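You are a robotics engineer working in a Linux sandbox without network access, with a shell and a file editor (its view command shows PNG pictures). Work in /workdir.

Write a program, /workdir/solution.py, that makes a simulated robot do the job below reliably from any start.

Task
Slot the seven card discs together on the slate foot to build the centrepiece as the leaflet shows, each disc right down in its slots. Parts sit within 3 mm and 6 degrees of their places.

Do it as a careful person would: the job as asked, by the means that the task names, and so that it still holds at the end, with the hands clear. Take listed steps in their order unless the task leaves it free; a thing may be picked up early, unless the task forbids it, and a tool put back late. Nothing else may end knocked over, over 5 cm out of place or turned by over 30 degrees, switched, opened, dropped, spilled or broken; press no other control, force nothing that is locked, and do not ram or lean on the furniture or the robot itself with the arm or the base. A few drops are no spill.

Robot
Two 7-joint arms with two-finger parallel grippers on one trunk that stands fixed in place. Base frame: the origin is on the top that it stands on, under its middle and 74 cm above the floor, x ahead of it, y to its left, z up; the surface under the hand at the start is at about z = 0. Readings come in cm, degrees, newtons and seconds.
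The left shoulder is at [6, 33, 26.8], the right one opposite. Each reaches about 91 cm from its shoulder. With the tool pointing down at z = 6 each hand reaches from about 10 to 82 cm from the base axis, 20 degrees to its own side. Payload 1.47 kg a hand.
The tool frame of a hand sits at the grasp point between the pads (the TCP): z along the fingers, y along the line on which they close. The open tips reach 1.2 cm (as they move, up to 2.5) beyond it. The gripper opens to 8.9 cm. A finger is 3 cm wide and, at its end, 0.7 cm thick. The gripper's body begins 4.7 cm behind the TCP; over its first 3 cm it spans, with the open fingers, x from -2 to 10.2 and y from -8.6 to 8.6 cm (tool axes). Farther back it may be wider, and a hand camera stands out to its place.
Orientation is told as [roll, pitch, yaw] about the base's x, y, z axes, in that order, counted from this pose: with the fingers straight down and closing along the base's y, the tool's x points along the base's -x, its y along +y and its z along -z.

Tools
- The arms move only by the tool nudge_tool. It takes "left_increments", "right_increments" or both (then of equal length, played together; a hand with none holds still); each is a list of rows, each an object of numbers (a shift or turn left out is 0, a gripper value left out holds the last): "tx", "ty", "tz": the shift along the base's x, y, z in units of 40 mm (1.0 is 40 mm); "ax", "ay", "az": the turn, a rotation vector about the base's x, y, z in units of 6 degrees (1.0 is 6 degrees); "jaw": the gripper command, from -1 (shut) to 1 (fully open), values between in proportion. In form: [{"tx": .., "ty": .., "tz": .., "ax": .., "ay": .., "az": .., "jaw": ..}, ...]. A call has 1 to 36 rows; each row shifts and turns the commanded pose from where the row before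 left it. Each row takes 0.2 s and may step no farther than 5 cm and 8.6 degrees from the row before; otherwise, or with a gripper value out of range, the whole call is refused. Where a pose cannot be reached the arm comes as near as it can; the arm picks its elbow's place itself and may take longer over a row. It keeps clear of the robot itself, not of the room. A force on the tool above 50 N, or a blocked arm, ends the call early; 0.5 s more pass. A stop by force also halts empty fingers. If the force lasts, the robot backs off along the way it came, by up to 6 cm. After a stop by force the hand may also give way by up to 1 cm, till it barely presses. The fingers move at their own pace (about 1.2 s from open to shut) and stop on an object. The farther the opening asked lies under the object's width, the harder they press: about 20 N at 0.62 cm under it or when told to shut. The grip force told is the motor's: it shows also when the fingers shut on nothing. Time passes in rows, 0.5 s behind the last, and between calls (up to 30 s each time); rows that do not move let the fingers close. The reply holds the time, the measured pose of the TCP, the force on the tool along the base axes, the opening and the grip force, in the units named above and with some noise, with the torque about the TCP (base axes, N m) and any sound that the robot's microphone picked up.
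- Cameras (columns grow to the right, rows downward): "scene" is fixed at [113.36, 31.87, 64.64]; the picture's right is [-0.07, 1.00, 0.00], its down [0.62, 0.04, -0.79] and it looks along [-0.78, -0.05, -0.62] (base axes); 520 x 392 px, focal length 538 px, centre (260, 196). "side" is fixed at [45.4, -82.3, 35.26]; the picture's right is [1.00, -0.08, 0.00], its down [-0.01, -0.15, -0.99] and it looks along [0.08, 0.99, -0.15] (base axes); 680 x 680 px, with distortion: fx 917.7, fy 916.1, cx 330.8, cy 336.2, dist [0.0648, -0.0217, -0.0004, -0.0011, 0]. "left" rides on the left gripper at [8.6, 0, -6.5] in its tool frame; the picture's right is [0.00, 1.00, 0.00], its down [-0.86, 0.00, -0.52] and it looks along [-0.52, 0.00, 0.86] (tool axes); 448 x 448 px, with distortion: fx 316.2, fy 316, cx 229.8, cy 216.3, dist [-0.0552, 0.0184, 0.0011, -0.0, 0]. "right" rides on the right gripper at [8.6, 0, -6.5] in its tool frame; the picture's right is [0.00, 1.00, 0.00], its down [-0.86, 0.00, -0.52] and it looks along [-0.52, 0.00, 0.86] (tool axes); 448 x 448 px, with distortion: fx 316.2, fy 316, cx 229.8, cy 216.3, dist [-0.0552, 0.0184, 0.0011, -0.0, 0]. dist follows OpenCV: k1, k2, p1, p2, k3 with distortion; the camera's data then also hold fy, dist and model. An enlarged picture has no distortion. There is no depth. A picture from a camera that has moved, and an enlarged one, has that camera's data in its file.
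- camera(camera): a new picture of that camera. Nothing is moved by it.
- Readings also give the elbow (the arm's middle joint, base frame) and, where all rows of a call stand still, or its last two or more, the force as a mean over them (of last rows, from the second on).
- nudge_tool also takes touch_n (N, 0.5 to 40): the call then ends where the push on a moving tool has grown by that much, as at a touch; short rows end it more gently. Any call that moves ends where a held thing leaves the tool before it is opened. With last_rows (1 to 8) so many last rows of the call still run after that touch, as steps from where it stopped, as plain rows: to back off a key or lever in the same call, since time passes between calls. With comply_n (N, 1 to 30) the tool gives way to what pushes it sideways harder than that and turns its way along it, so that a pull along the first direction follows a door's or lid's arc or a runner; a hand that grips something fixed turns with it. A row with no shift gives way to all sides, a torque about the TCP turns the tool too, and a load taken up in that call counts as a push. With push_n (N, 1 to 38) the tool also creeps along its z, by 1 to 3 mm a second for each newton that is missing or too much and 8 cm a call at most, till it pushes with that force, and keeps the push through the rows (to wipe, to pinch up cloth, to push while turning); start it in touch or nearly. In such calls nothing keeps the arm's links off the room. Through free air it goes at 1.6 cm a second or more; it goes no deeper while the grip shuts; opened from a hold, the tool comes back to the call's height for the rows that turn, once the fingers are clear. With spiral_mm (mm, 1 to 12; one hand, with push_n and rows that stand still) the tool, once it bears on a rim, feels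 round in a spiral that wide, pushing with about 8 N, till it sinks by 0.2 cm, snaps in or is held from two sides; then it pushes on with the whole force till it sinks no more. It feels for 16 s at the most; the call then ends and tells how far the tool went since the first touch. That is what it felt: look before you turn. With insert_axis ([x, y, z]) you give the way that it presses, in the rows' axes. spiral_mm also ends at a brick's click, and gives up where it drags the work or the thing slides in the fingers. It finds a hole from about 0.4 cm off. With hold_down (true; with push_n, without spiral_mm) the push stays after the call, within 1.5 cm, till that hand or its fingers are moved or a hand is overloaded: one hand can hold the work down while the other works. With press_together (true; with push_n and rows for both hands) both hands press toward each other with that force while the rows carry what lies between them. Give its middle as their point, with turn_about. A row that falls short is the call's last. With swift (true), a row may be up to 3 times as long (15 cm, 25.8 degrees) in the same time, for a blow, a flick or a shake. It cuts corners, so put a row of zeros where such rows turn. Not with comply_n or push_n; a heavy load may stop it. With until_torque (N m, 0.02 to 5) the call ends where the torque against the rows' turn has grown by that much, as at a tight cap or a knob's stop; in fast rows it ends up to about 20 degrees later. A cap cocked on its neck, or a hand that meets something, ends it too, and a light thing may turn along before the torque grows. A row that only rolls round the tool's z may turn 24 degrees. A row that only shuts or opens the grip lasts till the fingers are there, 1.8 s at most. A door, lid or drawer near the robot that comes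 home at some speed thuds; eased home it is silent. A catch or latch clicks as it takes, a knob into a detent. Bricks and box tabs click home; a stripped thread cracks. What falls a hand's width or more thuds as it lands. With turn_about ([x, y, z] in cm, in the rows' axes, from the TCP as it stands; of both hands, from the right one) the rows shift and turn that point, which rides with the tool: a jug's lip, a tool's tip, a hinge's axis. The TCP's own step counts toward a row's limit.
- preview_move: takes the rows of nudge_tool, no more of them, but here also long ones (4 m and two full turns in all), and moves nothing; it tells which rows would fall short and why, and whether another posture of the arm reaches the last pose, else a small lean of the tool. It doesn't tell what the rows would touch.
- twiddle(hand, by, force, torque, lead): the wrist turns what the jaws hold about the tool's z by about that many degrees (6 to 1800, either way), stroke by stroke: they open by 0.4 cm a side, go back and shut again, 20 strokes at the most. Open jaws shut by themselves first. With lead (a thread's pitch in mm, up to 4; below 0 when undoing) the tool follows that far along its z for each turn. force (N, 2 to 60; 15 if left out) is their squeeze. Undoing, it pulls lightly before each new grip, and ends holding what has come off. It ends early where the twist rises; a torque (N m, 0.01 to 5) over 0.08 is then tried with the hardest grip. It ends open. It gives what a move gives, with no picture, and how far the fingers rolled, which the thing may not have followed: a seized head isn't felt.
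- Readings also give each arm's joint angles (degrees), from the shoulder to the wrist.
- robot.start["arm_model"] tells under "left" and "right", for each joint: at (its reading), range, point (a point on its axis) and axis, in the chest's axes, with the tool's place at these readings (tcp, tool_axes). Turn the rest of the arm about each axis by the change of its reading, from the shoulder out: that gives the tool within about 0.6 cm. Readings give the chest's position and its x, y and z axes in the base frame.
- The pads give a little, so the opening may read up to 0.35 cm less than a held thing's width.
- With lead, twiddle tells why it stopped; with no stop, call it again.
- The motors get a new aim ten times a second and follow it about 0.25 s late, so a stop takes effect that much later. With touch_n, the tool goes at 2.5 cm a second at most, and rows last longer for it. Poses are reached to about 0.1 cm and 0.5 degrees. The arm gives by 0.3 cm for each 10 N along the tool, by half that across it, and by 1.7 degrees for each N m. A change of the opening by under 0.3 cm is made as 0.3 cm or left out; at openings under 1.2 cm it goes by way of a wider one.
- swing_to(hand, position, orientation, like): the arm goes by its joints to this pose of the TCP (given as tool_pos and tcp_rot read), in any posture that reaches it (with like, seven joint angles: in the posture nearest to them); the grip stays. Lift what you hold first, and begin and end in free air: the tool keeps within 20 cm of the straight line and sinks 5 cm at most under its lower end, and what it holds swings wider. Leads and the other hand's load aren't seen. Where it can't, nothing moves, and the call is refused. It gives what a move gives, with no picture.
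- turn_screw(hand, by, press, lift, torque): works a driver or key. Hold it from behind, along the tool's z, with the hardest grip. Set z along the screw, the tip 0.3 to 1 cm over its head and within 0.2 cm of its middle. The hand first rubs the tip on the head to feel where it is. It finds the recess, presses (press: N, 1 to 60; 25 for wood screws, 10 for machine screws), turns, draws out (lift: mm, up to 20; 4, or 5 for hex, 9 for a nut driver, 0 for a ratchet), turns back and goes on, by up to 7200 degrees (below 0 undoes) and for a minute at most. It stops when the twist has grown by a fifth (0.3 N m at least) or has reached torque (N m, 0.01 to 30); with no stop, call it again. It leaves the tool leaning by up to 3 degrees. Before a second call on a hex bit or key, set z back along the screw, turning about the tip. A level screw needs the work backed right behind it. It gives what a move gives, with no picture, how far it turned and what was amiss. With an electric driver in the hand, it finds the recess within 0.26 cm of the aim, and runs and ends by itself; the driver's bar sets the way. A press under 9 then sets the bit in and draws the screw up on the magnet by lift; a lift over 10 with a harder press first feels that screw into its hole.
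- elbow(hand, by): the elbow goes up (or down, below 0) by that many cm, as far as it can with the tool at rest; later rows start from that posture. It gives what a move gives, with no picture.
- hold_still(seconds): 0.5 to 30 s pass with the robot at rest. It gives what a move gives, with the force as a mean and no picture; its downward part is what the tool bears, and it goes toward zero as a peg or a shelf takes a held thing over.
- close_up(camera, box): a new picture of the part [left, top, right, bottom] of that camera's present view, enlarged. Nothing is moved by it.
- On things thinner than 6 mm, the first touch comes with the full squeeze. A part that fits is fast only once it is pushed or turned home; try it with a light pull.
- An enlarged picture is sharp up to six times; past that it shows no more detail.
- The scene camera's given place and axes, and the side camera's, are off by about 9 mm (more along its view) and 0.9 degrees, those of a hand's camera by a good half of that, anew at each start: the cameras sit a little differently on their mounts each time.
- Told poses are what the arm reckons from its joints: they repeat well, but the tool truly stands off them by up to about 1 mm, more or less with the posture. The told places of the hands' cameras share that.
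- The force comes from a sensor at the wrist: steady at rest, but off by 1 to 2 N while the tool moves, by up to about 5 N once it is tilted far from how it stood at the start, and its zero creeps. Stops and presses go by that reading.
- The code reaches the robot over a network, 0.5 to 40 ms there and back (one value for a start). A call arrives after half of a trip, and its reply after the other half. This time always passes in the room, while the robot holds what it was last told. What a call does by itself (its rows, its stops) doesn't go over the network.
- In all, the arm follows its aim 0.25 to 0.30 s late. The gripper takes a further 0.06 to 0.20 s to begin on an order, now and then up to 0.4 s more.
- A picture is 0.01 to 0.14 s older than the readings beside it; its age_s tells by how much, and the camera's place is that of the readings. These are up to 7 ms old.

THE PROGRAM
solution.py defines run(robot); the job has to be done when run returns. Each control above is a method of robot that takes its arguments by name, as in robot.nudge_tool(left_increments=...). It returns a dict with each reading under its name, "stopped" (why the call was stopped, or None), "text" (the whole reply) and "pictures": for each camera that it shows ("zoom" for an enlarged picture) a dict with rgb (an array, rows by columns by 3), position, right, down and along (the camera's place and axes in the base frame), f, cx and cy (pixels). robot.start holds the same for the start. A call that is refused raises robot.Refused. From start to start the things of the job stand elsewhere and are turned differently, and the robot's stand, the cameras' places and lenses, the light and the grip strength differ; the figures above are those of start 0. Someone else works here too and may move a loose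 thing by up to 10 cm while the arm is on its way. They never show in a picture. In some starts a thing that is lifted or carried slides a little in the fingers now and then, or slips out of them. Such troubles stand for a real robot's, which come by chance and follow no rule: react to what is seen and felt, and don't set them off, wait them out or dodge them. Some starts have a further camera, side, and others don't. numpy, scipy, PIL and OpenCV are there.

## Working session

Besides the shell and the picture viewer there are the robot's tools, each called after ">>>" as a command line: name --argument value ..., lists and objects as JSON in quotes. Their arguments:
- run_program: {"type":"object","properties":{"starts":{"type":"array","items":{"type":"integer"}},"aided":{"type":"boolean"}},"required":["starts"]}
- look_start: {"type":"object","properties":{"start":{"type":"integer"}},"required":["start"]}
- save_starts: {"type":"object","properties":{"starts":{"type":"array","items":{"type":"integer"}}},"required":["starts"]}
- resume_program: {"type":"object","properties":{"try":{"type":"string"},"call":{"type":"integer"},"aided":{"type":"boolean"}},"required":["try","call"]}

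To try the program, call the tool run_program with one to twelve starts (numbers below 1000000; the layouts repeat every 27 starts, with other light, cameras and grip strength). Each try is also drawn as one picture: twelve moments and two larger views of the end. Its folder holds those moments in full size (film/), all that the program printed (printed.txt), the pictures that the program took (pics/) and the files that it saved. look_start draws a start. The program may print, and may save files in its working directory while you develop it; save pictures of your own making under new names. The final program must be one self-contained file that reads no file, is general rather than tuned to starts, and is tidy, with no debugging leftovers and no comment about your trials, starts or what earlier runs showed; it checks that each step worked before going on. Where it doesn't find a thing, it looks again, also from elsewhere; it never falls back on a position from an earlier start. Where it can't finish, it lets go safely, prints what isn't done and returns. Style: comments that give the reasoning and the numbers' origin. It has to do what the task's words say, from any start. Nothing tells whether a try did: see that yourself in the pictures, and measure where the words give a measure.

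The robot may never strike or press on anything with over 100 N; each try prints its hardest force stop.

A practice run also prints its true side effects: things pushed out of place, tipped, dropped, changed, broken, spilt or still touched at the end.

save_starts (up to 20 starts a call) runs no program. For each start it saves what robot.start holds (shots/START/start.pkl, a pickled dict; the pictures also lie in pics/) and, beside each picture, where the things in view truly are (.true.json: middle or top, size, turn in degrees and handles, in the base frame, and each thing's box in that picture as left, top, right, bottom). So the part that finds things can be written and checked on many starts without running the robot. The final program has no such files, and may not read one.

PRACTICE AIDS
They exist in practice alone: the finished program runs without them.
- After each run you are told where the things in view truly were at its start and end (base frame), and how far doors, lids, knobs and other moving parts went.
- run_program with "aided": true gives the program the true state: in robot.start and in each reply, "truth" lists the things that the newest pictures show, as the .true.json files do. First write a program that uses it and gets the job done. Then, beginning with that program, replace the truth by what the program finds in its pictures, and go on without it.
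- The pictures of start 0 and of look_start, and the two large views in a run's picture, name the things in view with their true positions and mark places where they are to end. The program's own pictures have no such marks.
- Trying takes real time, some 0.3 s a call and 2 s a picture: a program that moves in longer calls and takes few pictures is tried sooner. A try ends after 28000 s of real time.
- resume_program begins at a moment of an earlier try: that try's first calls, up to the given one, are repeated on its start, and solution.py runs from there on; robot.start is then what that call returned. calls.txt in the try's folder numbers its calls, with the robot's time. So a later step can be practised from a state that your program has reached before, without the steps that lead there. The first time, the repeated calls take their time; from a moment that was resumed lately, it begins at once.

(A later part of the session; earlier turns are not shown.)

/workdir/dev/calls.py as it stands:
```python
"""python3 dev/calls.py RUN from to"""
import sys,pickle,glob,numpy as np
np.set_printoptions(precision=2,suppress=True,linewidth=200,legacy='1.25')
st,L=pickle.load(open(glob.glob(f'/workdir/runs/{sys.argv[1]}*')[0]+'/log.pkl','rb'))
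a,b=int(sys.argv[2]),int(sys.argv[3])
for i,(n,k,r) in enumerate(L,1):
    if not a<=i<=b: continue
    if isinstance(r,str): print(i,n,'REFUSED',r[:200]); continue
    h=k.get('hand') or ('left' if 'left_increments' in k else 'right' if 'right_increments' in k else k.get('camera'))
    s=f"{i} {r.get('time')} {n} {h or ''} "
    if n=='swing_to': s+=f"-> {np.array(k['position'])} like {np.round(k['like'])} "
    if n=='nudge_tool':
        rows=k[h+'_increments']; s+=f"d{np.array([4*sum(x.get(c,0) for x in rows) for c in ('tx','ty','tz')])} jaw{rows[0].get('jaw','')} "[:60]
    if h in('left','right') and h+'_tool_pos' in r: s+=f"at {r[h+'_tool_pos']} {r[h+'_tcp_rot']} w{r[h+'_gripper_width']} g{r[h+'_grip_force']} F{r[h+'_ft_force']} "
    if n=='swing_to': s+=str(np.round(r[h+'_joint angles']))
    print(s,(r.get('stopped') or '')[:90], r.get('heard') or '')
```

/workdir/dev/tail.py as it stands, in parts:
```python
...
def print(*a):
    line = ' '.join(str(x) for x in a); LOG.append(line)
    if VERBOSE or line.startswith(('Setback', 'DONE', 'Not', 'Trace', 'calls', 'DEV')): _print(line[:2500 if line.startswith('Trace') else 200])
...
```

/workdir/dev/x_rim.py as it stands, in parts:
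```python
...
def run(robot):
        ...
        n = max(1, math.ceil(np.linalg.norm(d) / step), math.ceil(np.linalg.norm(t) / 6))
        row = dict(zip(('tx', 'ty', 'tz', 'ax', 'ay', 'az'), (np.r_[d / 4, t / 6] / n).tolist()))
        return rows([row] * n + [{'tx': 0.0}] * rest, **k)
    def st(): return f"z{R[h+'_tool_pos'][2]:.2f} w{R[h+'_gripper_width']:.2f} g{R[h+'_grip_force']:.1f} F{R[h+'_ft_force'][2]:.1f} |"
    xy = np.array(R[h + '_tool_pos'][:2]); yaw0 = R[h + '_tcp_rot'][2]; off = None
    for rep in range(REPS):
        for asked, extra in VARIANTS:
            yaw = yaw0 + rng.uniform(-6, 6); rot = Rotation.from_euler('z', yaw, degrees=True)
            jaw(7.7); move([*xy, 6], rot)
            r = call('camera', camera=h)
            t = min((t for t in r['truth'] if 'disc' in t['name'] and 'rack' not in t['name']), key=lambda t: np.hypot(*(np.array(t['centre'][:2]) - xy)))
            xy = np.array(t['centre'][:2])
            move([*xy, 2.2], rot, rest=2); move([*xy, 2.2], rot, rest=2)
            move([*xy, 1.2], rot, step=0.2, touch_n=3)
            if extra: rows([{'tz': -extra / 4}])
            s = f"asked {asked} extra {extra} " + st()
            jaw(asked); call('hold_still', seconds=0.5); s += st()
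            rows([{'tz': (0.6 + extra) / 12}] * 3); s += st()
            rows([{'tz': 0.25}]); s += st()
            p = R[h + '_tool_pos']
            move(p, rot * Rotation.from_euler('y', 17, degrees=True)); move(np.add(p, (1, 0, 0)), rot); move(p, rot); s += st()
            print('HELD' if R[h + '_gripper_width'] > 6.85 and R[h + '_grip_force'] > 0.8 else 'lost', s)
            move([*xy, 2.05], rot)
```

```bash
cd /workdir; python3 dev/calls.py 041_start15 634 641 | cut -c1-150; sed -i "s/print('HELD' if.*/print('HELD' if R[h + '_grip_force'] > 0.6 else 'lost', s)/; s/jaw(7.7); move(\[\*xy, 6\], rot)/jaw(7.7); move([*R[h + '_tool_pos'][:2], 6], rot)/; s/move(\[\*xy, 2.05\], rot)/move([*xy, 2.05], rot)/" dev/x_rim.py; (cat dev/x_rim.py; echo "HAND='left'; REPS=7; VARIANTS=[(6.88,0),(6.91,0),(6.88,-0.15),(6.91,-0.15)]") > solution.py
```

```text
634 933.3 swing_to right -> [ -8.87 -12.08  10.69] like [125. -33.   0. 168.   0.  45. 132.] at [-8.87, -12.08, 10.7] [0.0, 0.3, 172.7] w7.68 g0.0 F[0
635 935.5 nudge_tool right d[ 0.   -0.   -4.01] jaw at [-8.9, -12.08, 6.7] [0.2, -0.2, 172.8] w7.68 g0.1 F[0.3, 0.3, -0.3]   
636 936.5 hold_still    
637 None close_up right   
638 939.1 nudge_tool right d[-0.01 -0.01 -4.54] jaw at [-8.87, -12.13, 2.18] [-0.1, -0.3, 172.8] w7.68 g0.1 F[0.1, 0.5, 0.1]   
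639 940.7 nudge_tool right d[-0.    0.   -0.94] jaw at [-8.91, -12.08, 1.65] [-0.1, -0.3, 172.8] w7.68 g0.4 F[0.8, 0.4, 0.6]  stopped in row 5 (right 
640 946.3 nudge_tool right d[0 0 0] jaw0.5056179775280898 at [-8.94, -12.01, 1.84] [0.0, -0.2, 172.7] w7.0 g6.2 F[0.7, 0.4, 5.4]   
641 947.0 nudge_tool right d[0.  0.  0.3] jaw at [-8.84, -12.1, 2.02] [0.1, -0.3, 172.8] w6.79 g2.9 F[0.1, -0.4, 3.7]   
```

>>> resume_program --try "041_start4" --call 213 --aided true

```text
start 4: the program ran to its end; ended at 724 s after 406 calls; force stops 0; side effects: cp pink2 is still touched; picture: runs/043_start4/film.png
truly, at the start (base frame, cm): slate foot middle [47.9, 22.4, 2.8], turned 16.0 degrees; slotted disc middle [37.3, 10.7, 4.2], turned 54.0 degrees; slotted disc middle [51.5, 41.9, 4.2], turned 33.0 degrees; slotted disc middle [32.9, 13.9, 4.2], turned 54.0 degrees; slotted disc middle [57.5, 32.7, 4.2], turned 33.0 degrees; slotted disc middle [41.8, 7.4, 4.2], turned 54.0 degrees; slotted disc middle [54.5, 37.3, 4.2], turned 33.0 degrees; slotted disc middle [28.5, 17.2, 4.2], turned 54.0 degrees; leaflet middle [33.2, 47.5, 13.3], turned 37.0 degrees; disc rack middle [54.6, 37.3, 0.8], turned 33.0 degrees; disc rack middle [35.2, 12.4, 0.8], turned 54.0 degrees
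truly, at the end (base frame, cm): slate foot middle [47.9, 22.4, 2.8], turned 16.0 degrees; slotted disc middle [46.0, 21.8, 5.6], turned -74.0 degrees; slotted disc middle [57.9, 45.2, 0.3], turned 6.0 degrees; slotted disc middle [32.7, 14.0, 4.2], turned 54.0 degrees; slotted disc middle [57.4, 32.5, 4.2], turned 36.0 degrees; slotted disc middle [41.9, 7.3, 4.2], turned 53.0 degrees; slotted disc middle [54.4, 37.1, 4.2], turned 35.0 degrees; slotted disc middle [28.3, 17.3, 4.2], turned 53.0 degrees; disc rack middle [54.3, 37.0, 0.8], turned 35.0 degrees; leaflet middle [33.2, 47.5, 13.3], turned 37.0 degrees; disc rack middle [35.0, 12.4, 0.8], turned 54.0 degrees
3 g2.3 F-0.1 |z3.26 w6.93 g2.5 F0.1 |z3.36 w6.93 g2.0 F-0.1 |
lost asked 6.91 extra -0.15 z1.75 w7.71 g0.1 F-0.1 |z1.88 w6.96 g1.1 F0.9 |z2.23 w6.96 g0.8 F-0.5 |z3.21 w6.96 g0.5 F-0.1 |z3.31 w6.96 g0.1 F0.3 |
HELD asked 6.88 extra 0 z1.67 w7.63 g0.0 F0.4 |z1.87 w6.96 g2.8 F3.8 |z2.28 w6.96 g3.1 F-0.2 |z3.27 w6.96 g1.8 F0.1 |z3.31 w6.96 g2.6 F0.1 |
HELD asked 6.91 extra 0 z1.66 w7.77 g0.1 F0.6 |z1.87 w6.93 g0.5 F1.4 |z2.44 w6.93 g0.7 F0.1 |z3.38 w6.93 g0.6 F-0.1 |z3.33 w6.93 g0.8 F-0.1 |
lost asked 6.88 extra -0.15 z1.76 w7.71 g0.0 F0.0 |z1.91 w6.93 g2.4 F2.7 |z2.25 w6.84 g0.0 F-0.3 |z3.27 w6.84 g0.0 F-0.2 |z3.26 w6.84 g0.0 F0.1 |
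lost asked 6.91 extra -0.15 z1.75 w7.71 g0.1 F0.5 |z1.87 w6.96 g1.1 F2.6 |z2.24 w6.96 g0.5 F-0.2 |z3.24 w6.96 g0.5 F-0.3 |z3.28 w6.96 g0.4 F-0.3 |
lost asked 6.88 extra 0 z1.67 w7.63 g0.1 F0.8 |z1.91 w6.96 g12.1 F4.7 |z2.24 w6.96 g11.6 F-0.3 |z3.24 w6.96 g11.5 F-0.2 |z3.32 w6.84 g0.1 F0.1 |
HELD asked 6.91 extra 0 z1.69 w7.63 g0.4 F0.8 |z1.87 w6.96 g2.2 F3.4 |z2.20 w6.96 g1.5 F-0.1 |z3.23 w6.96 g2.2 F0.0 |z3.26 w6.96 g1.4 F0.1 |
lost asked 6.88 extra -0.15 z1.76 w7.71 g0.0 F0.4 |z1.89 w6.96 g1.2 F2.6 |z2.21 w6.96 g1.3 F0.2 |z3.21 w6.96 g0.7 F-0.2 |z3.23 w6.93 g0.0 F-0.1 |
HELD asked 6.91 extra -0.15 z1.74 w7.71 g0.0 F0.4 |z1.85 w6.96 g1.2 F2.8 |z2.19 w6.96 g0.7 F-0.1 |z3.17 w6.96 g1.0 F0.2 |z3.20 w6.96 g1.2 F0.4 |
HELD asked 6.88 extra 0 z1.70 w7.63 g0.1 F0.9 |z1.90 w6.96 g9.0 F3.8 |z2.27 w6.96 g9.5 F0.2 |z3.20 w6.96 g9.7 F0.0 |z3.15 w6.96 g9.7 F0.5 |
HELD asked 6.91 extra 0 z1.64 w7.71 g0.4 F0.8 |z1.88 w6.96 g1.9 F4.2 |z2.22 w6.96 g0.9 F0.1 |z3.27 w6.96 g0.8 F0.1 |z3.27 w6.96 g1.0 F0.2 |
HELD asked 6.88 extra -0.15 z1.79 w7.63 g0.0 F0.1 |z1.89 w6.93 g0.6 F2.6 |z2.20 w6.93 g0.5 F-0.2 |z3.23 w6.93 g0.5 F0.1 |z3.29 w6.93 g0.7 F0.3 |
HELD asked 6.91 extra -0.15 z1.75 w7.71 g0.2 F0.3 |z1.87 w6.99 g2.0 F2.6 |z2.19 w6.99 g1.4 F0.2 |z3.22 w6.99 g2.3 F0.1 |z3.30 w6.99 g2.3 F0.5 |
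HELD asked 6.88 extra 0 z1.67 w7.68 g0.4 F0.7 |z1.86 w6.99 g2.5 F3.6 |z2.23 w6.99 g2.5 F0.0 |z3.28 w6.99 g2.5 F0.1 |z3.28 w6.99 g2.6 F0.1 |
lost asked 6.91 extra 0 z1.67 w7.68 g0.4 F0.3 |z1.86 w6.96 g1.5 F0.7 |z2.42 w6.96 g1.6 F0.1 |z3.43 w6.96 g1.3 F0.1 |z3.42 w6.87 g0.0 F0.2 |
HELD asked 6.88 extra -0.15 z1.78 w7.68 g0.1 F0.3 |z1.88 w6.96 g2.4 F2.6 |z2.23 w6.96 g2.4 F0.2 |z3.22 w6.96 g1.6 F0.2 |z3.17 w6.96 g2.1 F0.1 |
HELD asked 6.91 extra -0.15 z1.77 w7.68 g0.0 F0.3 |z1.88 w6.96 g1.5 F2.8 |z2.24 w6.96 g2.2 F-0.1 |z3.21 w6.96 g2.1 F0.1 |z3.26 w6.96 g2.0 F0.5 |
```

```bash
cd /workdir; sort -k3,3 -k5,5 -s runs/043_start4/printed.txt | cut -c1-170; (cat dev/x_rim.py; echo "HAND='right'; REPS=5; VARIANTS=[(6.88,0),(6.91,0),(6.88,-0.15),(6.91,-0.15)]") > solution.py
```

```text
lost asked 6.88 extra -0.15 z1.77 w7.71 g0.0 F0.2 |z1.90 w6.96 g2.8 F2.7 |z2.23 w6.84 g0.0 F0.0 |z3.25 w6.84 g0.0 F0.0 |z3.30 w6.84 g0.0 F0.1 |
HELD asked 6.88 extra -0.15 z1.78 w7.63 g0.1 F0.1 |z1.89 w6.93 g1.7 F2.1 |z2.23 w6.93 g1.5 F-0.4 |z3.23 w6.93 g2.3 F0.1 |z3.18 w6.93 g2.0 F-0.3 |
HELD asked 6.88 extra -0.15 z1.74 w7.71 g0.0 F0.2 |z1.87 w6.93 g3.1 F2.5 |z2.19 w6.93 g2.3 F-0.1 |z3.26 w6.93 g2.5 F0.1 |z3.36 w6.93 g2.0 F-0.1 |
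lost asked 6.88 extra -0.15 z1.76 w7.71 g0.0 F0.0 |z1.91 w6.93 g2.4 F2.7 |z2.25 w6.84 g0.0 F-0.3 |z3.27 w6.84 g0.0 F-0.2 |z3.26 w6.84 g0.0 F0.1 |
lost asked 6.88 extra -0.15 z1.76 w7.71 g0.0 F0.4 |z1.89 w6.96 g1.2 F2.6 |z2.21 w6.96 g1.3 F0.2 |z3.21 w6.96 g0.7 F-0.2 |z3.23 w6.93 g0.0 F-0.1 |
HELD asked 6.88 extra -0.15 z1.79 w7.63 g0.0 F0.1 |z1.89 w6.93 g0.6 F2.6 |z2.20 w6.93 g0.5 F-0.2 |z3.23 w6.93 g0.5 F0.1 |z3.29 w6.93 g0.7 F0.3 |
HELD asked 6.88 extra -0.15 z1.78 w7.68 g0.1 F0.3 |z1.88 w6.96 g2.4 F2.6 |z2.23 w6.96 g2.4 F0.2 |z3.22 w6.96 g1.6 F0.2 |z3.17 w6.96 g2.1 F0.1 |
HELD asked 6.88 extra 0 z1.66 w7.71 g0.4 F0.7 |z1.86 w6.96 g2.3 F3.2 |z2.34 w6.96 g1.9 F-0.1 |z3.34 w6.96 g2.4 F0.0 |z3.36 w6.96 g1.5 F-0.1 |
lost asked 6.88 extra 0 z1.69 w7.63 g0.9 F1.0 |z1.91 w6.96 g12.6 F4.3 |z2.23 w6.87 g0.2 F0.1 |z3.25 w6.87 g0.0 F0.0 |z3.24 w6.87 g0.1 F0.2 |
HELD asked 6.88 extra 0 z1.65 w7.71 g0.3 F0.5 |z1.89 w6.96 g2.9 F4.0 |z2.21 w6.96 g2.0 F0.0 |z3.26 w6.96 g2.5 F-0.2 |z3.23 w6.96 g2.8 F-0.3 |
HELD asked 6.88 extra 0 z1.67 w7.63 g0.0 F0.4 |z1.87 w6.96 g2.8 F3.8 |z2.28 w6.96 g3.1 F-0.2 |z3.27 w6.96 g1.8 F0.1 |z3.31 w6.96 g2.6 F0.1 |
lost asked 6.88 extra 0 z1.67 w7.63 g0.1 F0.8 |z1.91 w6.96 g12.1 F4.7 |z2.24 w6.96 g11.6 F-0.3 |z3.24 w6.96 g11.5 F-0.2 |z3.32 w6.84 g0.1 F0.1 |
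HELD asked 6.88 extra 0 z1.70 w7.63 g0.1 F0.9 |z1.90 w6.96 g9.0 F3.8 |z2.27 w6.96 g9.5 F0.2 |z3.20 w6.96 g9.7 F0.0 |z3.15 w6.96 g9.7 F0.5 |
HELD asked 6.88 extra 0 z1.67 w7.68 g0.4 F0.7 |z1.86 w6.99 g2.5 F3.6 |z2.23 w6.99 g2.5 F0.0 |z3.28 w6.99 g2.5 F0.1 |z3.28 w6.99 g2.6 F0.1 |
lost asked 6.91 extra -0.15 z1.77 w7.63 g0.0 F0.0 |z1.88 w6.96 g0.0 F0.3 |z2.23 w6.96 g0.1 F-0.1 |z3.22 w6.96 g0.1 F-0.2 |z3.30 w6.96 g0.0 F0.0 |
lost asked 6.91 extra -0.15 z1.84 w7.71 g0.0 F0.4 |z1.89 w6.96 g0.6 F1.5 |z2.23 w6.93 g0.0 F0.0 |z3.25 w6.93 g0.2 F-0.2 |z3.16 w6.93 g0.0 F-0.1 |
lost asked 6.91 extra -0.15 z1.75 w7.71 g0.1 F-0.1 |z1.88 w6.96 g1.1 F0.9 |z2.23 w6.96 g0.8 F-0.5 |z3.21 w6.96 g0.5 F-0.1 |z3.31 w6.96 g0.1 F0.3 |
lost asked 6.91 extra -0.15 z1.75 w7.71 g0.1 F0.5 |z1.87 w6.96 g1.1 F2.6 |z2.24 w6.96 g0.5 F-0.2 |z3.24 w6.96 g0.5 F-0.3 |z3.28 w6.96 g0.4 F-0.3 |
HELD asked 6.91 extra -0.15 z1.74 w7.71 g0.0 F0.4 |z1.85 w6.96 g1.2 F2.8 |z2.19 w6.96 g0.7 F-0.1 |z3.17 w6.96 g1.0 F0.2 |z3.20 w6.96 g1.2 F0.4 |
HELD asked 6.91 extra -0.15 z1.75 w7.71 g0.2 F0.3 |z1.87 w6.99 g2.0 F2.6 |z2.19 w6.99 g1.4 F0.2 |z3.22 w6.99 g2.3 F0.1 |z3.30 w6.99 g2.3 F0.5 |
HELD asked 6.91 extra -0.15 z1.77 w7.68 g0.0 F0.3 |z1.88 w6.96 g1.5 F2.8 |z2.24 w6.96 g2.2 F-0.1 |z3.21 w6.96 g2.1 F0.1 |z3.26 w6.96 g2.0 F0.5 |
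HELD asked 6.91 extra 0 z1.66 w7.77 g0.5 F0.4 |z1.88 w6.96 g0.2 F0.3 |z2.43 w6.96 g0.6 F0.0 |z3.46 w6.96 g0.5 F-0.3 |z3.37 w6.96 g0.7 F-0.2 |
HELD asked 6.91 extra 0 z1.67 w7.68 g0.4 F0.3 |z1.86 w6.96 g2.0 F3.1 |z2.29 w6.96 g2.0 F0.2 |z3.25 w6.96 g1.7 F-0.3 |z3.20 w6.96 g2.0 F-0.3 |
lost asked 6.91 extra 0 z1.65 w7.71 g0.0 F0.7 |z2.02 w6.96 g0.9 F3.3 |z2.49 w6.93 g0.1 F-0.2 |z3.47 w6.93 g0.0 F-0.1 |z3.52 w6.93 g0.0 F0.2 |
HELD asked 6.91 extra 0 z1.66 w7.77 g0.1 F0.6 |z1.87 w6.93 g0.5 F1.4 |z2.44 w6.93 g0.7 F0.1 |z3.38 w6.93 g0.6 F-0.1 |z3.33 w6.93 g0.8 F-0.1 |
HELD asked 6.91 extra 0 z1.69 w7.63 g0.4 F0.8 |z1.87 w6.96 g2.2 F3.4 |z2.20 w6.96 g1.5 F-0.1 |z3.23 w6.96 g2.2 F0.0 |z3.26 w6.96 g1.4 F0.1 |
HELD asked 6.91 extra 0 z1.64 w7.71 g0.4 F0.8 |z1.88 w6.96 g1.9 F4.2 |z2.22 w6.96 g0.9 F0.1 |z3.27 w6.96 g0.8 F0.1 |z3.27 w6.96 g1.0 F0.2 |
lost asked 6.91 extra 0 z1.67 w7.68 g0.4 F0.3 |z1.86 w6.96 g1.5 F0.7 |z2.42 w6.96 g1.6 F0.1 |z3.43 w6.96 g1.3 F0.1 |z3.42 w6.87 g0.0 F0.2 |
```

>>> resume_program --try "041_start15" --call 636 --aided true

```text
start 15: the program ran to its end; ended at 1266 s after 290 calls; force stops 0; side effects: cp green1 is still touched; picture: runs/044_start15/film.png
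truly, at the start (base frame, cm): slate foot middle [22.5, -29.3, 2.8], turned -38.0 degrees; slotted disc middle [7.8, -13.6, 4.2], turned -67.0 degrees; slotted disc middle [39.8, -47.4, 4.2], turned -67.0 degrees; slotted disc middle [12.9, -11.5, 4.2], turned -67.0 degrees; slotted disc middle [29.7, -51.8, 4.2], turned -67.0 degrees; slotted disc middle [2.7, -15.7, 4.2], turned -67.0 degrees; slotted disc middle [34.8, -49.6, 4.2], turned -67.0 degrees; slotted disc middle [17.9, -9.3, 4.2], turned -67.0 degrees; leaflet middle [45.7, 0.3, 13.3], turned -24.0 degrees; disc rack middle [34.8, -49.7, 0.8], turned -67.0 degrees; disc rack middle [10.4, -12.6, 0.8], turned -67.0 degrees
truly, at the end (base frame, cm): slate foot middle [22.7, -29.2, 2.8], turned -37.0 degrees; slotted disc middle [24.3, -30.4, 5.6], turned -127.0 degrees; slotted disc middle [21.1, -28.0, 5.6], turned 53.0 degrees; slotted disc middle [23.9, -27.6, 9.2], turned -37.0 degrees; slotted disc middle [21.5, -30.8, 9.2], turned -37.0 degrees; slotted disc middle [-8.2, -10.8, 0.3], turned -97.0 degrees; slotted disc middle [24.3, -30.4, 12.8], turned -127.0 degrees; slotted disc middle [18.0, -9.3, 4.2], turned -67.0 degrees; disc rack middle [10.4, -12.6, 0.8], turned -67.0 degrees; leaflet middle [45.7, 0.3, 13.3], turned -24.0 degrees
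 g0.8 F-0.4 |z3.20 w6.96 g1.2 F-0.3 |
HELD asked 6.91 extra -0.15 z1.72 w7.68 g0.1 F0.3 |z1.87 w6.96 g1.7 F2.7 |z2.27 w6.96 g2.0 F-0.2 |z3.25 w6.96 g1.0 F0.0 |z3.25 w6.96 g1.2 F-0.4 |
HELD asked 6.88 extra 0 z1.62 w7.72 g0.2 F0.2 |z1.82 w7.00 g3.7 F6.2 |z2.15 w7.00 g2.3 F-0.2 |z3.15 w7.00 g2.7 F-0.5 |z3.21 w7.00 g2.7 F0.3 |
HELD asked 6.91 extra 0 z1.65 w7.63 g0.1 F0.7 |z1.83 w7.00 g3.0 F5.6 |z2.23 w7.00 g2.6 F-0.3 |z3.22 w7.00 g2.2 F-0.5 |z3.25 w7.00 g2.0 F-0.1 |
HELD asked 6.88 extra -0.15 z1.76 w7.68 g0.0 F-0.1 |z1.84 w6.96 g2.3 F3.0 |z2.22 w6.96 g2.6 F-0.2 |z3.24 w6.96 g1.9 F-0.2 |z3.19 w6.96 g2.0 F-0.3 |
lost asked 6.91 extra -0.15 z1.73 w7.63 g0.0 F-0.1 |z1.84 w6.96 g2.0 F3.1 |z2.20 w6.88 g0.2 F0.2 |z3.21 w6.88 g0.1 F-0.4 |z3.21 w6.84 g0.0 F0.1 |
HELD asked 6.88 extra 0 z1.63 w7.68 g0.3 F0.6 |z1.81 w7.00 g2.5 F5.8 |z2.26 w7.00 g2.0 F-0.3 |z3.21 w7.00 g1.9 F-0.2 |z3.24 w7.00 g1.8 F0.1 |
HELD asked 6.91 extra 0 z1.66 w7.68 g0.1 F1.0 |z1.82 w7.00 g2.8 F5.2 |z2.24 w6.96 g0.6 F-0.3 |z3.27 w6.96 g1.0 F-0.1 |z3.25 w6.96 g1.6 F-0.3 |
HELD asked 6.88 extra -0.15 z1.76 w7.63 g0.0 F-0.6 |z1.84 w7.00 g2.7 F2.1 |z2.18 w7.00 g2.5 F-0.6 |z3.26 w7.00 g2.7 F-0.2 |z3.23 w7.00 g2.4 F-0.2 |
HELD asked 6.91 extra -0.15 z1.75 w7.63 g0.0 F-0.3 |z1.83 w7.00 g2.5 F2.3 |z2.21 w7.00 g2.9 F-0.3 |z3.23 w7.00 g2.2 F-0.8 |z3.19 w7.00 g1.7 F-0.3 |
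HELD asked 6.88 extra 0 z1.62 w7.68 g0.4 F0.7 |z1.84 w7.00 g2.7 F5.2 |z2.19 w7.00 g2.0 F0.6 |z3.20 w7.00 g1.9 F-0.2 |z3.17 w7.00 g1.4 F-0.5 |
lost asked 6.91 extra 0 z1.64 w7.68 g0.2 F0.5 |z1.81 w7.00 g2.8 F6.7 |z2.19 w7.28 g1.8 F0.1 |z3.22 w6.88 g0.1 F-0.3 |z3.21 w6.88 g0.1 F0.1 |
HELD asked 6.88 extra -0.15 z1.73 w7.68 g0.0 F-0.4 |z1.83 w7.00 g2.5 F3.7 |z2.20 w7.00 g1.7 F-0.3 |z3.25 w7.00 g1.5 F-0.3 |z3.21 w7.00 g2.0 F-0.2 |
HELD asked 6.91 extra -0.15 z1.74 w7.68 g0.1 F-0.5 |z1.83 w7.00 g1.8 F2.8 |z2.24 w7.00 g2.5 F-0.3 |z3.22 w7.00 g1.7 F0.1 |z3.23 w7.00 g2.2 F-0.2 |
HELD asked 6.88 extra 0 z1.64 w7.68 g0.2 F1.1 |z1.83 w6.96 g1.9 F6.7 |z2.23 w6.96 g1.6 F0.0 |z3.20 w6.96 g1.9 F-0.5 |z3.28 w6.96 g1.4 F-0.4 |
HELD asked 6.91 extra 0 z1.65 w7.68 g0.1 F1.0 |z1.81 w7.00 g2.9 F6.5 |z2.22 w7.00 g2.0 F-0.1 |z3.21 w7.00 g2.5 F-0.5 |z3.26 w7.00 g2.3 F-0.2 |
HELD asked 6.88 extra -0.15 z1.73 w7.68 g0.0 F0.1 |z1.85 w6.96 g2.4 F4.7 |z2.22 w6.96 g2.2 F0.0 |z3.17 w6.96 g1.8 F-0.4 |z3.17 w6.96 g2.0 F0.1 |
HELD asked 6.91 extra -0.15 z1.75 w7.68 g0.0 F-0.2 |z1.85 w7.00 g2.6 F3.6 |z2.21 w7.00 g2.1 F-0.2 |z3.19 w7.00 g2.4 F-0.1 |z3.17 w7.00 g2.5 F-0.3 |
```

```bash
cd /workdir; sort -k3,3 -k5,5 -s runs/044_start15/printed.txt | cut -c1-170
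```

```text
HELD asked 6.88 extra -0.15 z1.72 w7.72 g0.1 F-0.3 |z1.85 w6.96 g1.7 F2.6 |z2.17 w6.96 g1.2 F-0.3 |z3.22 w6.96 g0.8 F-0.4 |z3.20 w6.96 g1.2 F-0.3 |
HELD asked 6.88 extra -0.15 z1.76 w7.68 g0.0 F-0.1 |z1.84 w6.96 g2.3 F3.0 |z2.22 w6.96 g2.6 F-0.2 |z3.24 w6.96 g1.9 F-0.2 |z3.19 w6.96 g2.0 F-0.3 |
HELD asked 6.88 extra -0.15 z1.76 w7.63 g0.0 F-0.6 |z1.84 w7.00 g2.7 F2.1 |z2.18 w7.00 g2.5 F-0.6 |z3.26 w7.00 g2.7 F-0.2 |z3.23 w7.00 g2.4 F-0.2 |
HELD asked 6.88 extra -0.15 z1.73 w7.68 g0.0 F-0.4 |z1.83 w7.00 g2.5 F3.7 |z2.20 w7.00 g1.7 F-0.3 |z3.25 w7.00 g1.5 F-0.3 |z3.21 w7.00 g2.0 F-0.2 |
HELD asked 6.88 extra -0.15 z1.73 w7.68 g0.0 F0.1 |z1.85 w6.96 g2.4 F4.7 |z2.22 w6.96 g2.2 F0.0 |z3.17 w6.96 g1.8 F-0.4 |z3.17 w6.96 g2.0 F0.1 |
HELD asked 6.88 extra 0 z1.65 w7.68 g0.0 F0.2 |z1.83 w7.00 g2.6 F5.1 |z2.20 w7.00 g2.3 F0.0 |z3.21 w7.00 g2.0 F-0.1 |z3.20 w7.00 g1.9 F-0.8 |
HELD asked 6.88 extra 0 z1.62 w7.72 g0.2 F0.2 |z1.82 w7.00 g3.7 F6.2 |z2.15 w7.00 g2.3 F-0.2 |z3.15 w7.00 g2.7 F-0.5 |z3.21 w7.00 g2.7 F0.3 |
HELD asked 6.88 extra 0 z1.63 w7.68 g0.3 F0.6 |z1.81 w7.00 g2.5 F5.8 |z2.26 w7.00 g2.0 F-0.3 |z3.21 w7.00 g1.9 F-0.2 |z3.24 w7.00 g1.8 F0.1 |
HELD asked 6.88 extra 0 z1.62 w7.68 g0.4 F0.7 |z1.84 w7.00 g2.7 F5.2 |z2.19 w7.00 g2.0 F0.6 |z3.20 w7.00 g1.9 F-0.2 |z3.17 w7.00 g1.4 F-0.5 |
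HELD asked 6.88 extra 0 z1.64 w7.68 g0.2 F1.1 |z1.83 w6.96 g1.9 F6.7 |z2.23 w6.96 g1.6 F0.0 |z3.20 w6.96 g1.9 F-0.5 |z3.28 w6.96 g1.4 F-0.4 |
HELD asked 6.91 extra -0.15 z1.72 w7.68 g0.1 F0.3 |z1.87 w6.96 g1.7 F2.7 |z2.27 w6.96 g2.0 F-0.2 |z3.25 w6.96 g1.0 F0.0 |z3.25 w6.96 g1.2 F-0.4 |
lost asked 6.91 extra -0.15 z1.73 w7.63 g0.0 F-0.1 |z1.84 w6.96 g2.0 F3.1 |z2.20 w6.88 g0.2 F0.2 |z3.21 w6.88 g0.1 F-0.4 |z3.21 w6.84 g0.0 F0.1 |
HELD asked 6.91 extra -0.15 z1.75 w7.63 g0.0 F-0.3 |z1.83 w7.00 g2.5 F2.3 |z2.21 w7.00 g2.9 F-0.3 |z3.23 w7.00 g2.2 F-0.8 |z3.19 w7.00 g1.7 F-0.3 |
HELD asked 6.91 extra -0.15 z1.74 w7.68 g0.1 F-0.5 |z1.83 w7.00 g1.8 F2.8 |z2.24 w7.00 g2.5 F-0.3 |z3.22 w7.00 g1.7 F0.1 |z3.23 w7.00 g2.2 F-0.2 |
HELD asked 6.91 extra -0.15 z1.75 w7.68 g0.0 F-0.2 |z1.85 w7.00 g2.6 F3.6 |z2.21 w7.00 g2.1 F-0.2 |z3.19 w7.00 g2.4 F-0.1 |z3.17 w7.00 g2.5 F-0.3 |
lost asked 6.91 extra 0 z1.62 w7.68 g0.2 F1.1 |z1.80 w7.00 g3.4 F5.5 |z2.24 w7.32 g1.3 F-0.6 |z3.16 w6.91 g0.0 F-0.1 |z3.11 w6.91 g0.1 F-0.9 |
HELD asked 6.91 extra 0 z1.65 w7.63 g0.1 F0.7 |z1.83 w7.00 g3.0 F5.6 |z2.23 w7.00 g2.6 F-0.3 |z3.22 w7.00 g2.2 F-0.5 |z3.25 w7.00 g2.0 F-0.1 |
HELD asked 6.91 extra 0 z1.66 w7.68 g0.1 F1.0 |z1.82 w7.00 g2.8 F5.2 |z2.24 w6.96 g0.6 F-0.3 |z3.27 w6.96 g1.0 F-0.1 |z3.25 w6.96 g1.6 F-0.3 |
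lost asked 6.91 extra 0 z1.64 w7.68 g0.2 F0.5 |z1.81 w7.00 g2.8 F6.7 |z2.19 w7.28 g1.8 F0.1 |z3.22 w6.88 g0.1 F-0.3 |z3.21 w6.88 g0.1 F0.1 |
HELD asked 6.91 extra 0 z1.65 w7.68 g0.1 F1.0 |z1.81 w7.00 g2.9 F6.5 |z2.22 w7.00 g2.0 F-0.1 |z3.21 w7.00 g2.5 F-0.5 |z3.26 w7.00 g2.3 F-0.2 |
```

```bash
cd /workdir; cat > dev/x_wedge.py <<'EOF'
import numpy as np, math
from scipy.spatial.transform import Rotation
def run(robot):
    h = 'right'; R = dict(robot.start)
    def call(n, **k):
        r = getattr(robot, n)(**k); R.update(r); return r
    def rows(rs, **k): return call('nudge_tool', **{h + '_increments': rs}, **k)
    def move(p, rot, step=2.5, rest=0, **k):
        d = np.array(p) - R[h + '_tool_pos']
        t = (rot * Rotation.from_euler('xyz', R[h + '_tcp_rot'], degrees=True).inv()).as_rotvec(degrees=True)
        n = max(1, math.ceil(np.linalg.norm(d) / step), math.ceil(np.linalg.norm(t) / 6))
        row = dict(zip(('tx', 'ty', 'tz', 'ax', 'ay', 'az'), (np.r_[d / 4, t / 6] / n).tolist()))
        return rows([row] * n + [{'tx': 0.0}] * rest, **k)
    def w(tag, s=0.5):
        call('hold_still', seconds=s); print(tag, R['time'], R[h + '_tool_pos'], R[h + '_ft_force'], R[h + '_moment'], R[h + '_gripper_width'])
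    p0 = np.array(R[h + '_tool_pos']); r0 = Rotation.from_euler('xyz', R[h + '_tcp_rot'], degrees=True)
    def about(axis, deg, depth, rise=0):
        piv = p0 + r0.apply((0, 0, -depth)); r = r0 * Rotation.from_euler(axis, deg, degrees=True)
        move(piv - r.apply((0, 0, -depth)) + (0, 0, rise), r, step=1)
    def test(tag):
        move(p0 + (0, 0, 1.5), r0); w(tag + ' up'); move(p0, r0)
    w('start'); w('start'); w('start')
    for k in MODE:
        if k == 'test': test('test')
        if k == 'spin':
            for d in (8, -8, 0): about('y', d, 2.7, 0.2); w(f'spin {d}')
        if k == 'lean':
            for d in (-6, 0): about('x', d, 5.5, 0.1); w(f'lean {d}')
        if k == 'lean+':
            for d in (6, 0): about('x', d, 5.5, 0.1); w(f'lean {d}')
        if k == 'hang':
            move(p0 + (0, 0, 1.0), r0)
            for _ in range(6): w('hang', 5)
    call('camera', camera=h)
EOF
(cat dev/x_wedge.py; echo "MODE=['test','spin','test','spin','test','hang']") > solution.py
```

```text
(no output)
```

>>> resume_program --try "041_start4" --call 569 --aided true

```text
start 4: the program ran to its end; ended at 901 s after 32 calls; force stops 0; side effects: none; picture: runs/045_start4/film.png
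truly, at the start (base frame, cm): slate foot middle [47.9, 22.4, 2.8], turned 16.0 degrees; slotted disc middle [37.3, 10.7, 4.2], turned 54.0 degrees; slotted disc middle [51.5, 41.9, 4.2], turned 33.0 degrees; slotted disc middle [32.9, 13.9, 4.2], turned 54.0 degrees; slotted disc middle [57.5, 32.7, 4.2], turned 33.0 degrees; slotted disc middle [41.8, 7.4, 4.2], turned 54.0 degrees; slotted disc middle [54.5, 37.3, 4.2], turned 33.0 degrees; slotted disc middle [28.5, 17.2, 4.2], turned 54.0 degrees; leaflet middle [33.2, 47.5, 13.3], turned 37.0 degrees; disc rack middle [54.6, 37.3, 0.8], turned 33.0 degrees; disc rack middle [35.2, 12.4, 0.8], turned 54.0 degrees
truly, at the end (base frame, cm): slate foot middle [47.9, 22.4, 2.8], turned 16.0 degrees; slotted disc middle [46.0, 21.8, 5.6], turned -74.0 degrees; slotted disc middle [49.8, 22.9, 6.7], turned -74.0 degrees; slotted disc middle [31.6, 15.8, 1.7], turned 38.0 degrees; slotted disc middle [57.5, 32.6, 4.2], turned 33.0 degrees; slotted disc middle [41.8, 7.3, 4.2], turned 53.0 degrees; slotted disc middle [54.6, 37.2, 4.2], turned 33.0 degrees; slotted disc middle [28.0, 17.5, 4.2], turned 54.0 degrees; disc rack middle [35.0, 12.5, 0.8], turned 54.0 degrees; leaflet middle [33.2, 47.5, 13.3], turned 37.0 degrees; disc rack middle [54.6, 37.2, 0.8], turned 33.0 degrees
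start 845.4 [32.13, 14.4, 6.84] [0.1, -0.2, -0.4] [0.01, 0.01, 0.01] 0.0
start 846.4 [32.13, 14.4, 6.84] [0.0, 0.0, -0.5] [-0.03, -0.01, 0.01] 0.0
start 847.4 [32.13, 14.4, 6.84] [0.1, 0.0, -0.4] [-0.01, 0.0, 0.01] 0.0
test up 849.2 [32.22, 14.35, 8.31] [0.3, -0.3, -0.3] [0.03, 0.04, 0.01] 0.0
spin 8 851.9 [31.89, 14.06, 6.97] [-0.2, -0.5, -0.5] [0.07, -0.05, 0.03] 0.0
spin -8 854.2 [32.38, 14.63, 7.1] [0.5, -0.2, -0.5] [-0.02, 0.08, -0.01] 0.0
spin 0 856.2 [32.11, 14.41, 7.02] [0.1, -0.2, -0.6] [0.01, 0.01, 0.01] 0.0
test up 858.0 [32.16, 14.47, 8.28] [0.1, -0.1, -0.8] [-0.01, 0.0, 0.01] 0.0
spin 8 860.8 [31.86, 14.15, 6.95] [-0.1, -0.2, -0.7] [0.01, -0.04, 0.02] 0.0
spin -8 862.9 [32.34, 14.61, 7.04] [0.5, -0.2, -0.5] [-0.01, 0.08, -0.01] 0.0
spin 0 865.1 [32.18, 14.45, 7.05] [0.0, -0.1, -0.4] [-0.01, -0.02, 0.01] 0.0
test up 866.8 [32.14, 14.38, 8.28] [0.1, -0.3, -0.3] [0.03, 0.01, 0.01] 0.0
hang 873.9 [32.14, 14.37, 7.82] [0.2, -0.2, -0.5] [0.02, 0.02, 0.01] 0.0
hang 879.4 [32.14, 14.37, 7.82] [0.1, 0.1, -0.5] [-0.04, 0.01, 0.0] 0.0
hang 884.9 [32.14, 14.37, 7.82] [0.1, -0.1, -0.4] [-0.01, 0.01, 0.01] 0.0
hang 890.4 [32.14, 14.37, 7.82] [0.0, -0.1, -0.6] [-0.02, 0.0, 0.01] 0.0
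hang 896.0 [32.14, 14.37, 7.82] [0.0, -0.1, -0.6] [-0.01, 0.0, 0.01] 0.0
hang 901.5 [32.13, 14.37, 7.82] [0.1, -0.1, -0.4] [-0.01, 0.01, 0.01] 0.0
```

```bash
cd /workdir && wc -l src/* && cat dev/final.sh dev/mk.sh && ls runs 2>/dev/null | tail; ls
```

```text
   106 src/a_head.py
   293 src/b_shapes.py
   128 src/c_arm.py
   206 src/d_fit.py
   173 src/e_plan.py
   307 src/f_body.py
   238 src/g_find.py
   111 src/h_measure.py
   193 src/i_holds.py
   704 src/j_job.py
  2459 total
cd /workdir; cat src/*.py | grep -v '  #D$' > solution.py
python3 -c "import solution" && python3 dev/lint.py
cd /workdir; cat src/*.py dev/tail.py > solution.py
[ -n "$1" ] && echo "DROPS = '$1'.split(','); SETBACKS = 36" >> solution.py
python3 -c "import solution"
040_start6
040_start7
041_start15
041_start20
041_start24
041_start4
042_start4
043_start4
044_start15
045_start4
dev
old
pics
runs
shots
snaps
solution.py
src
start0
view
```

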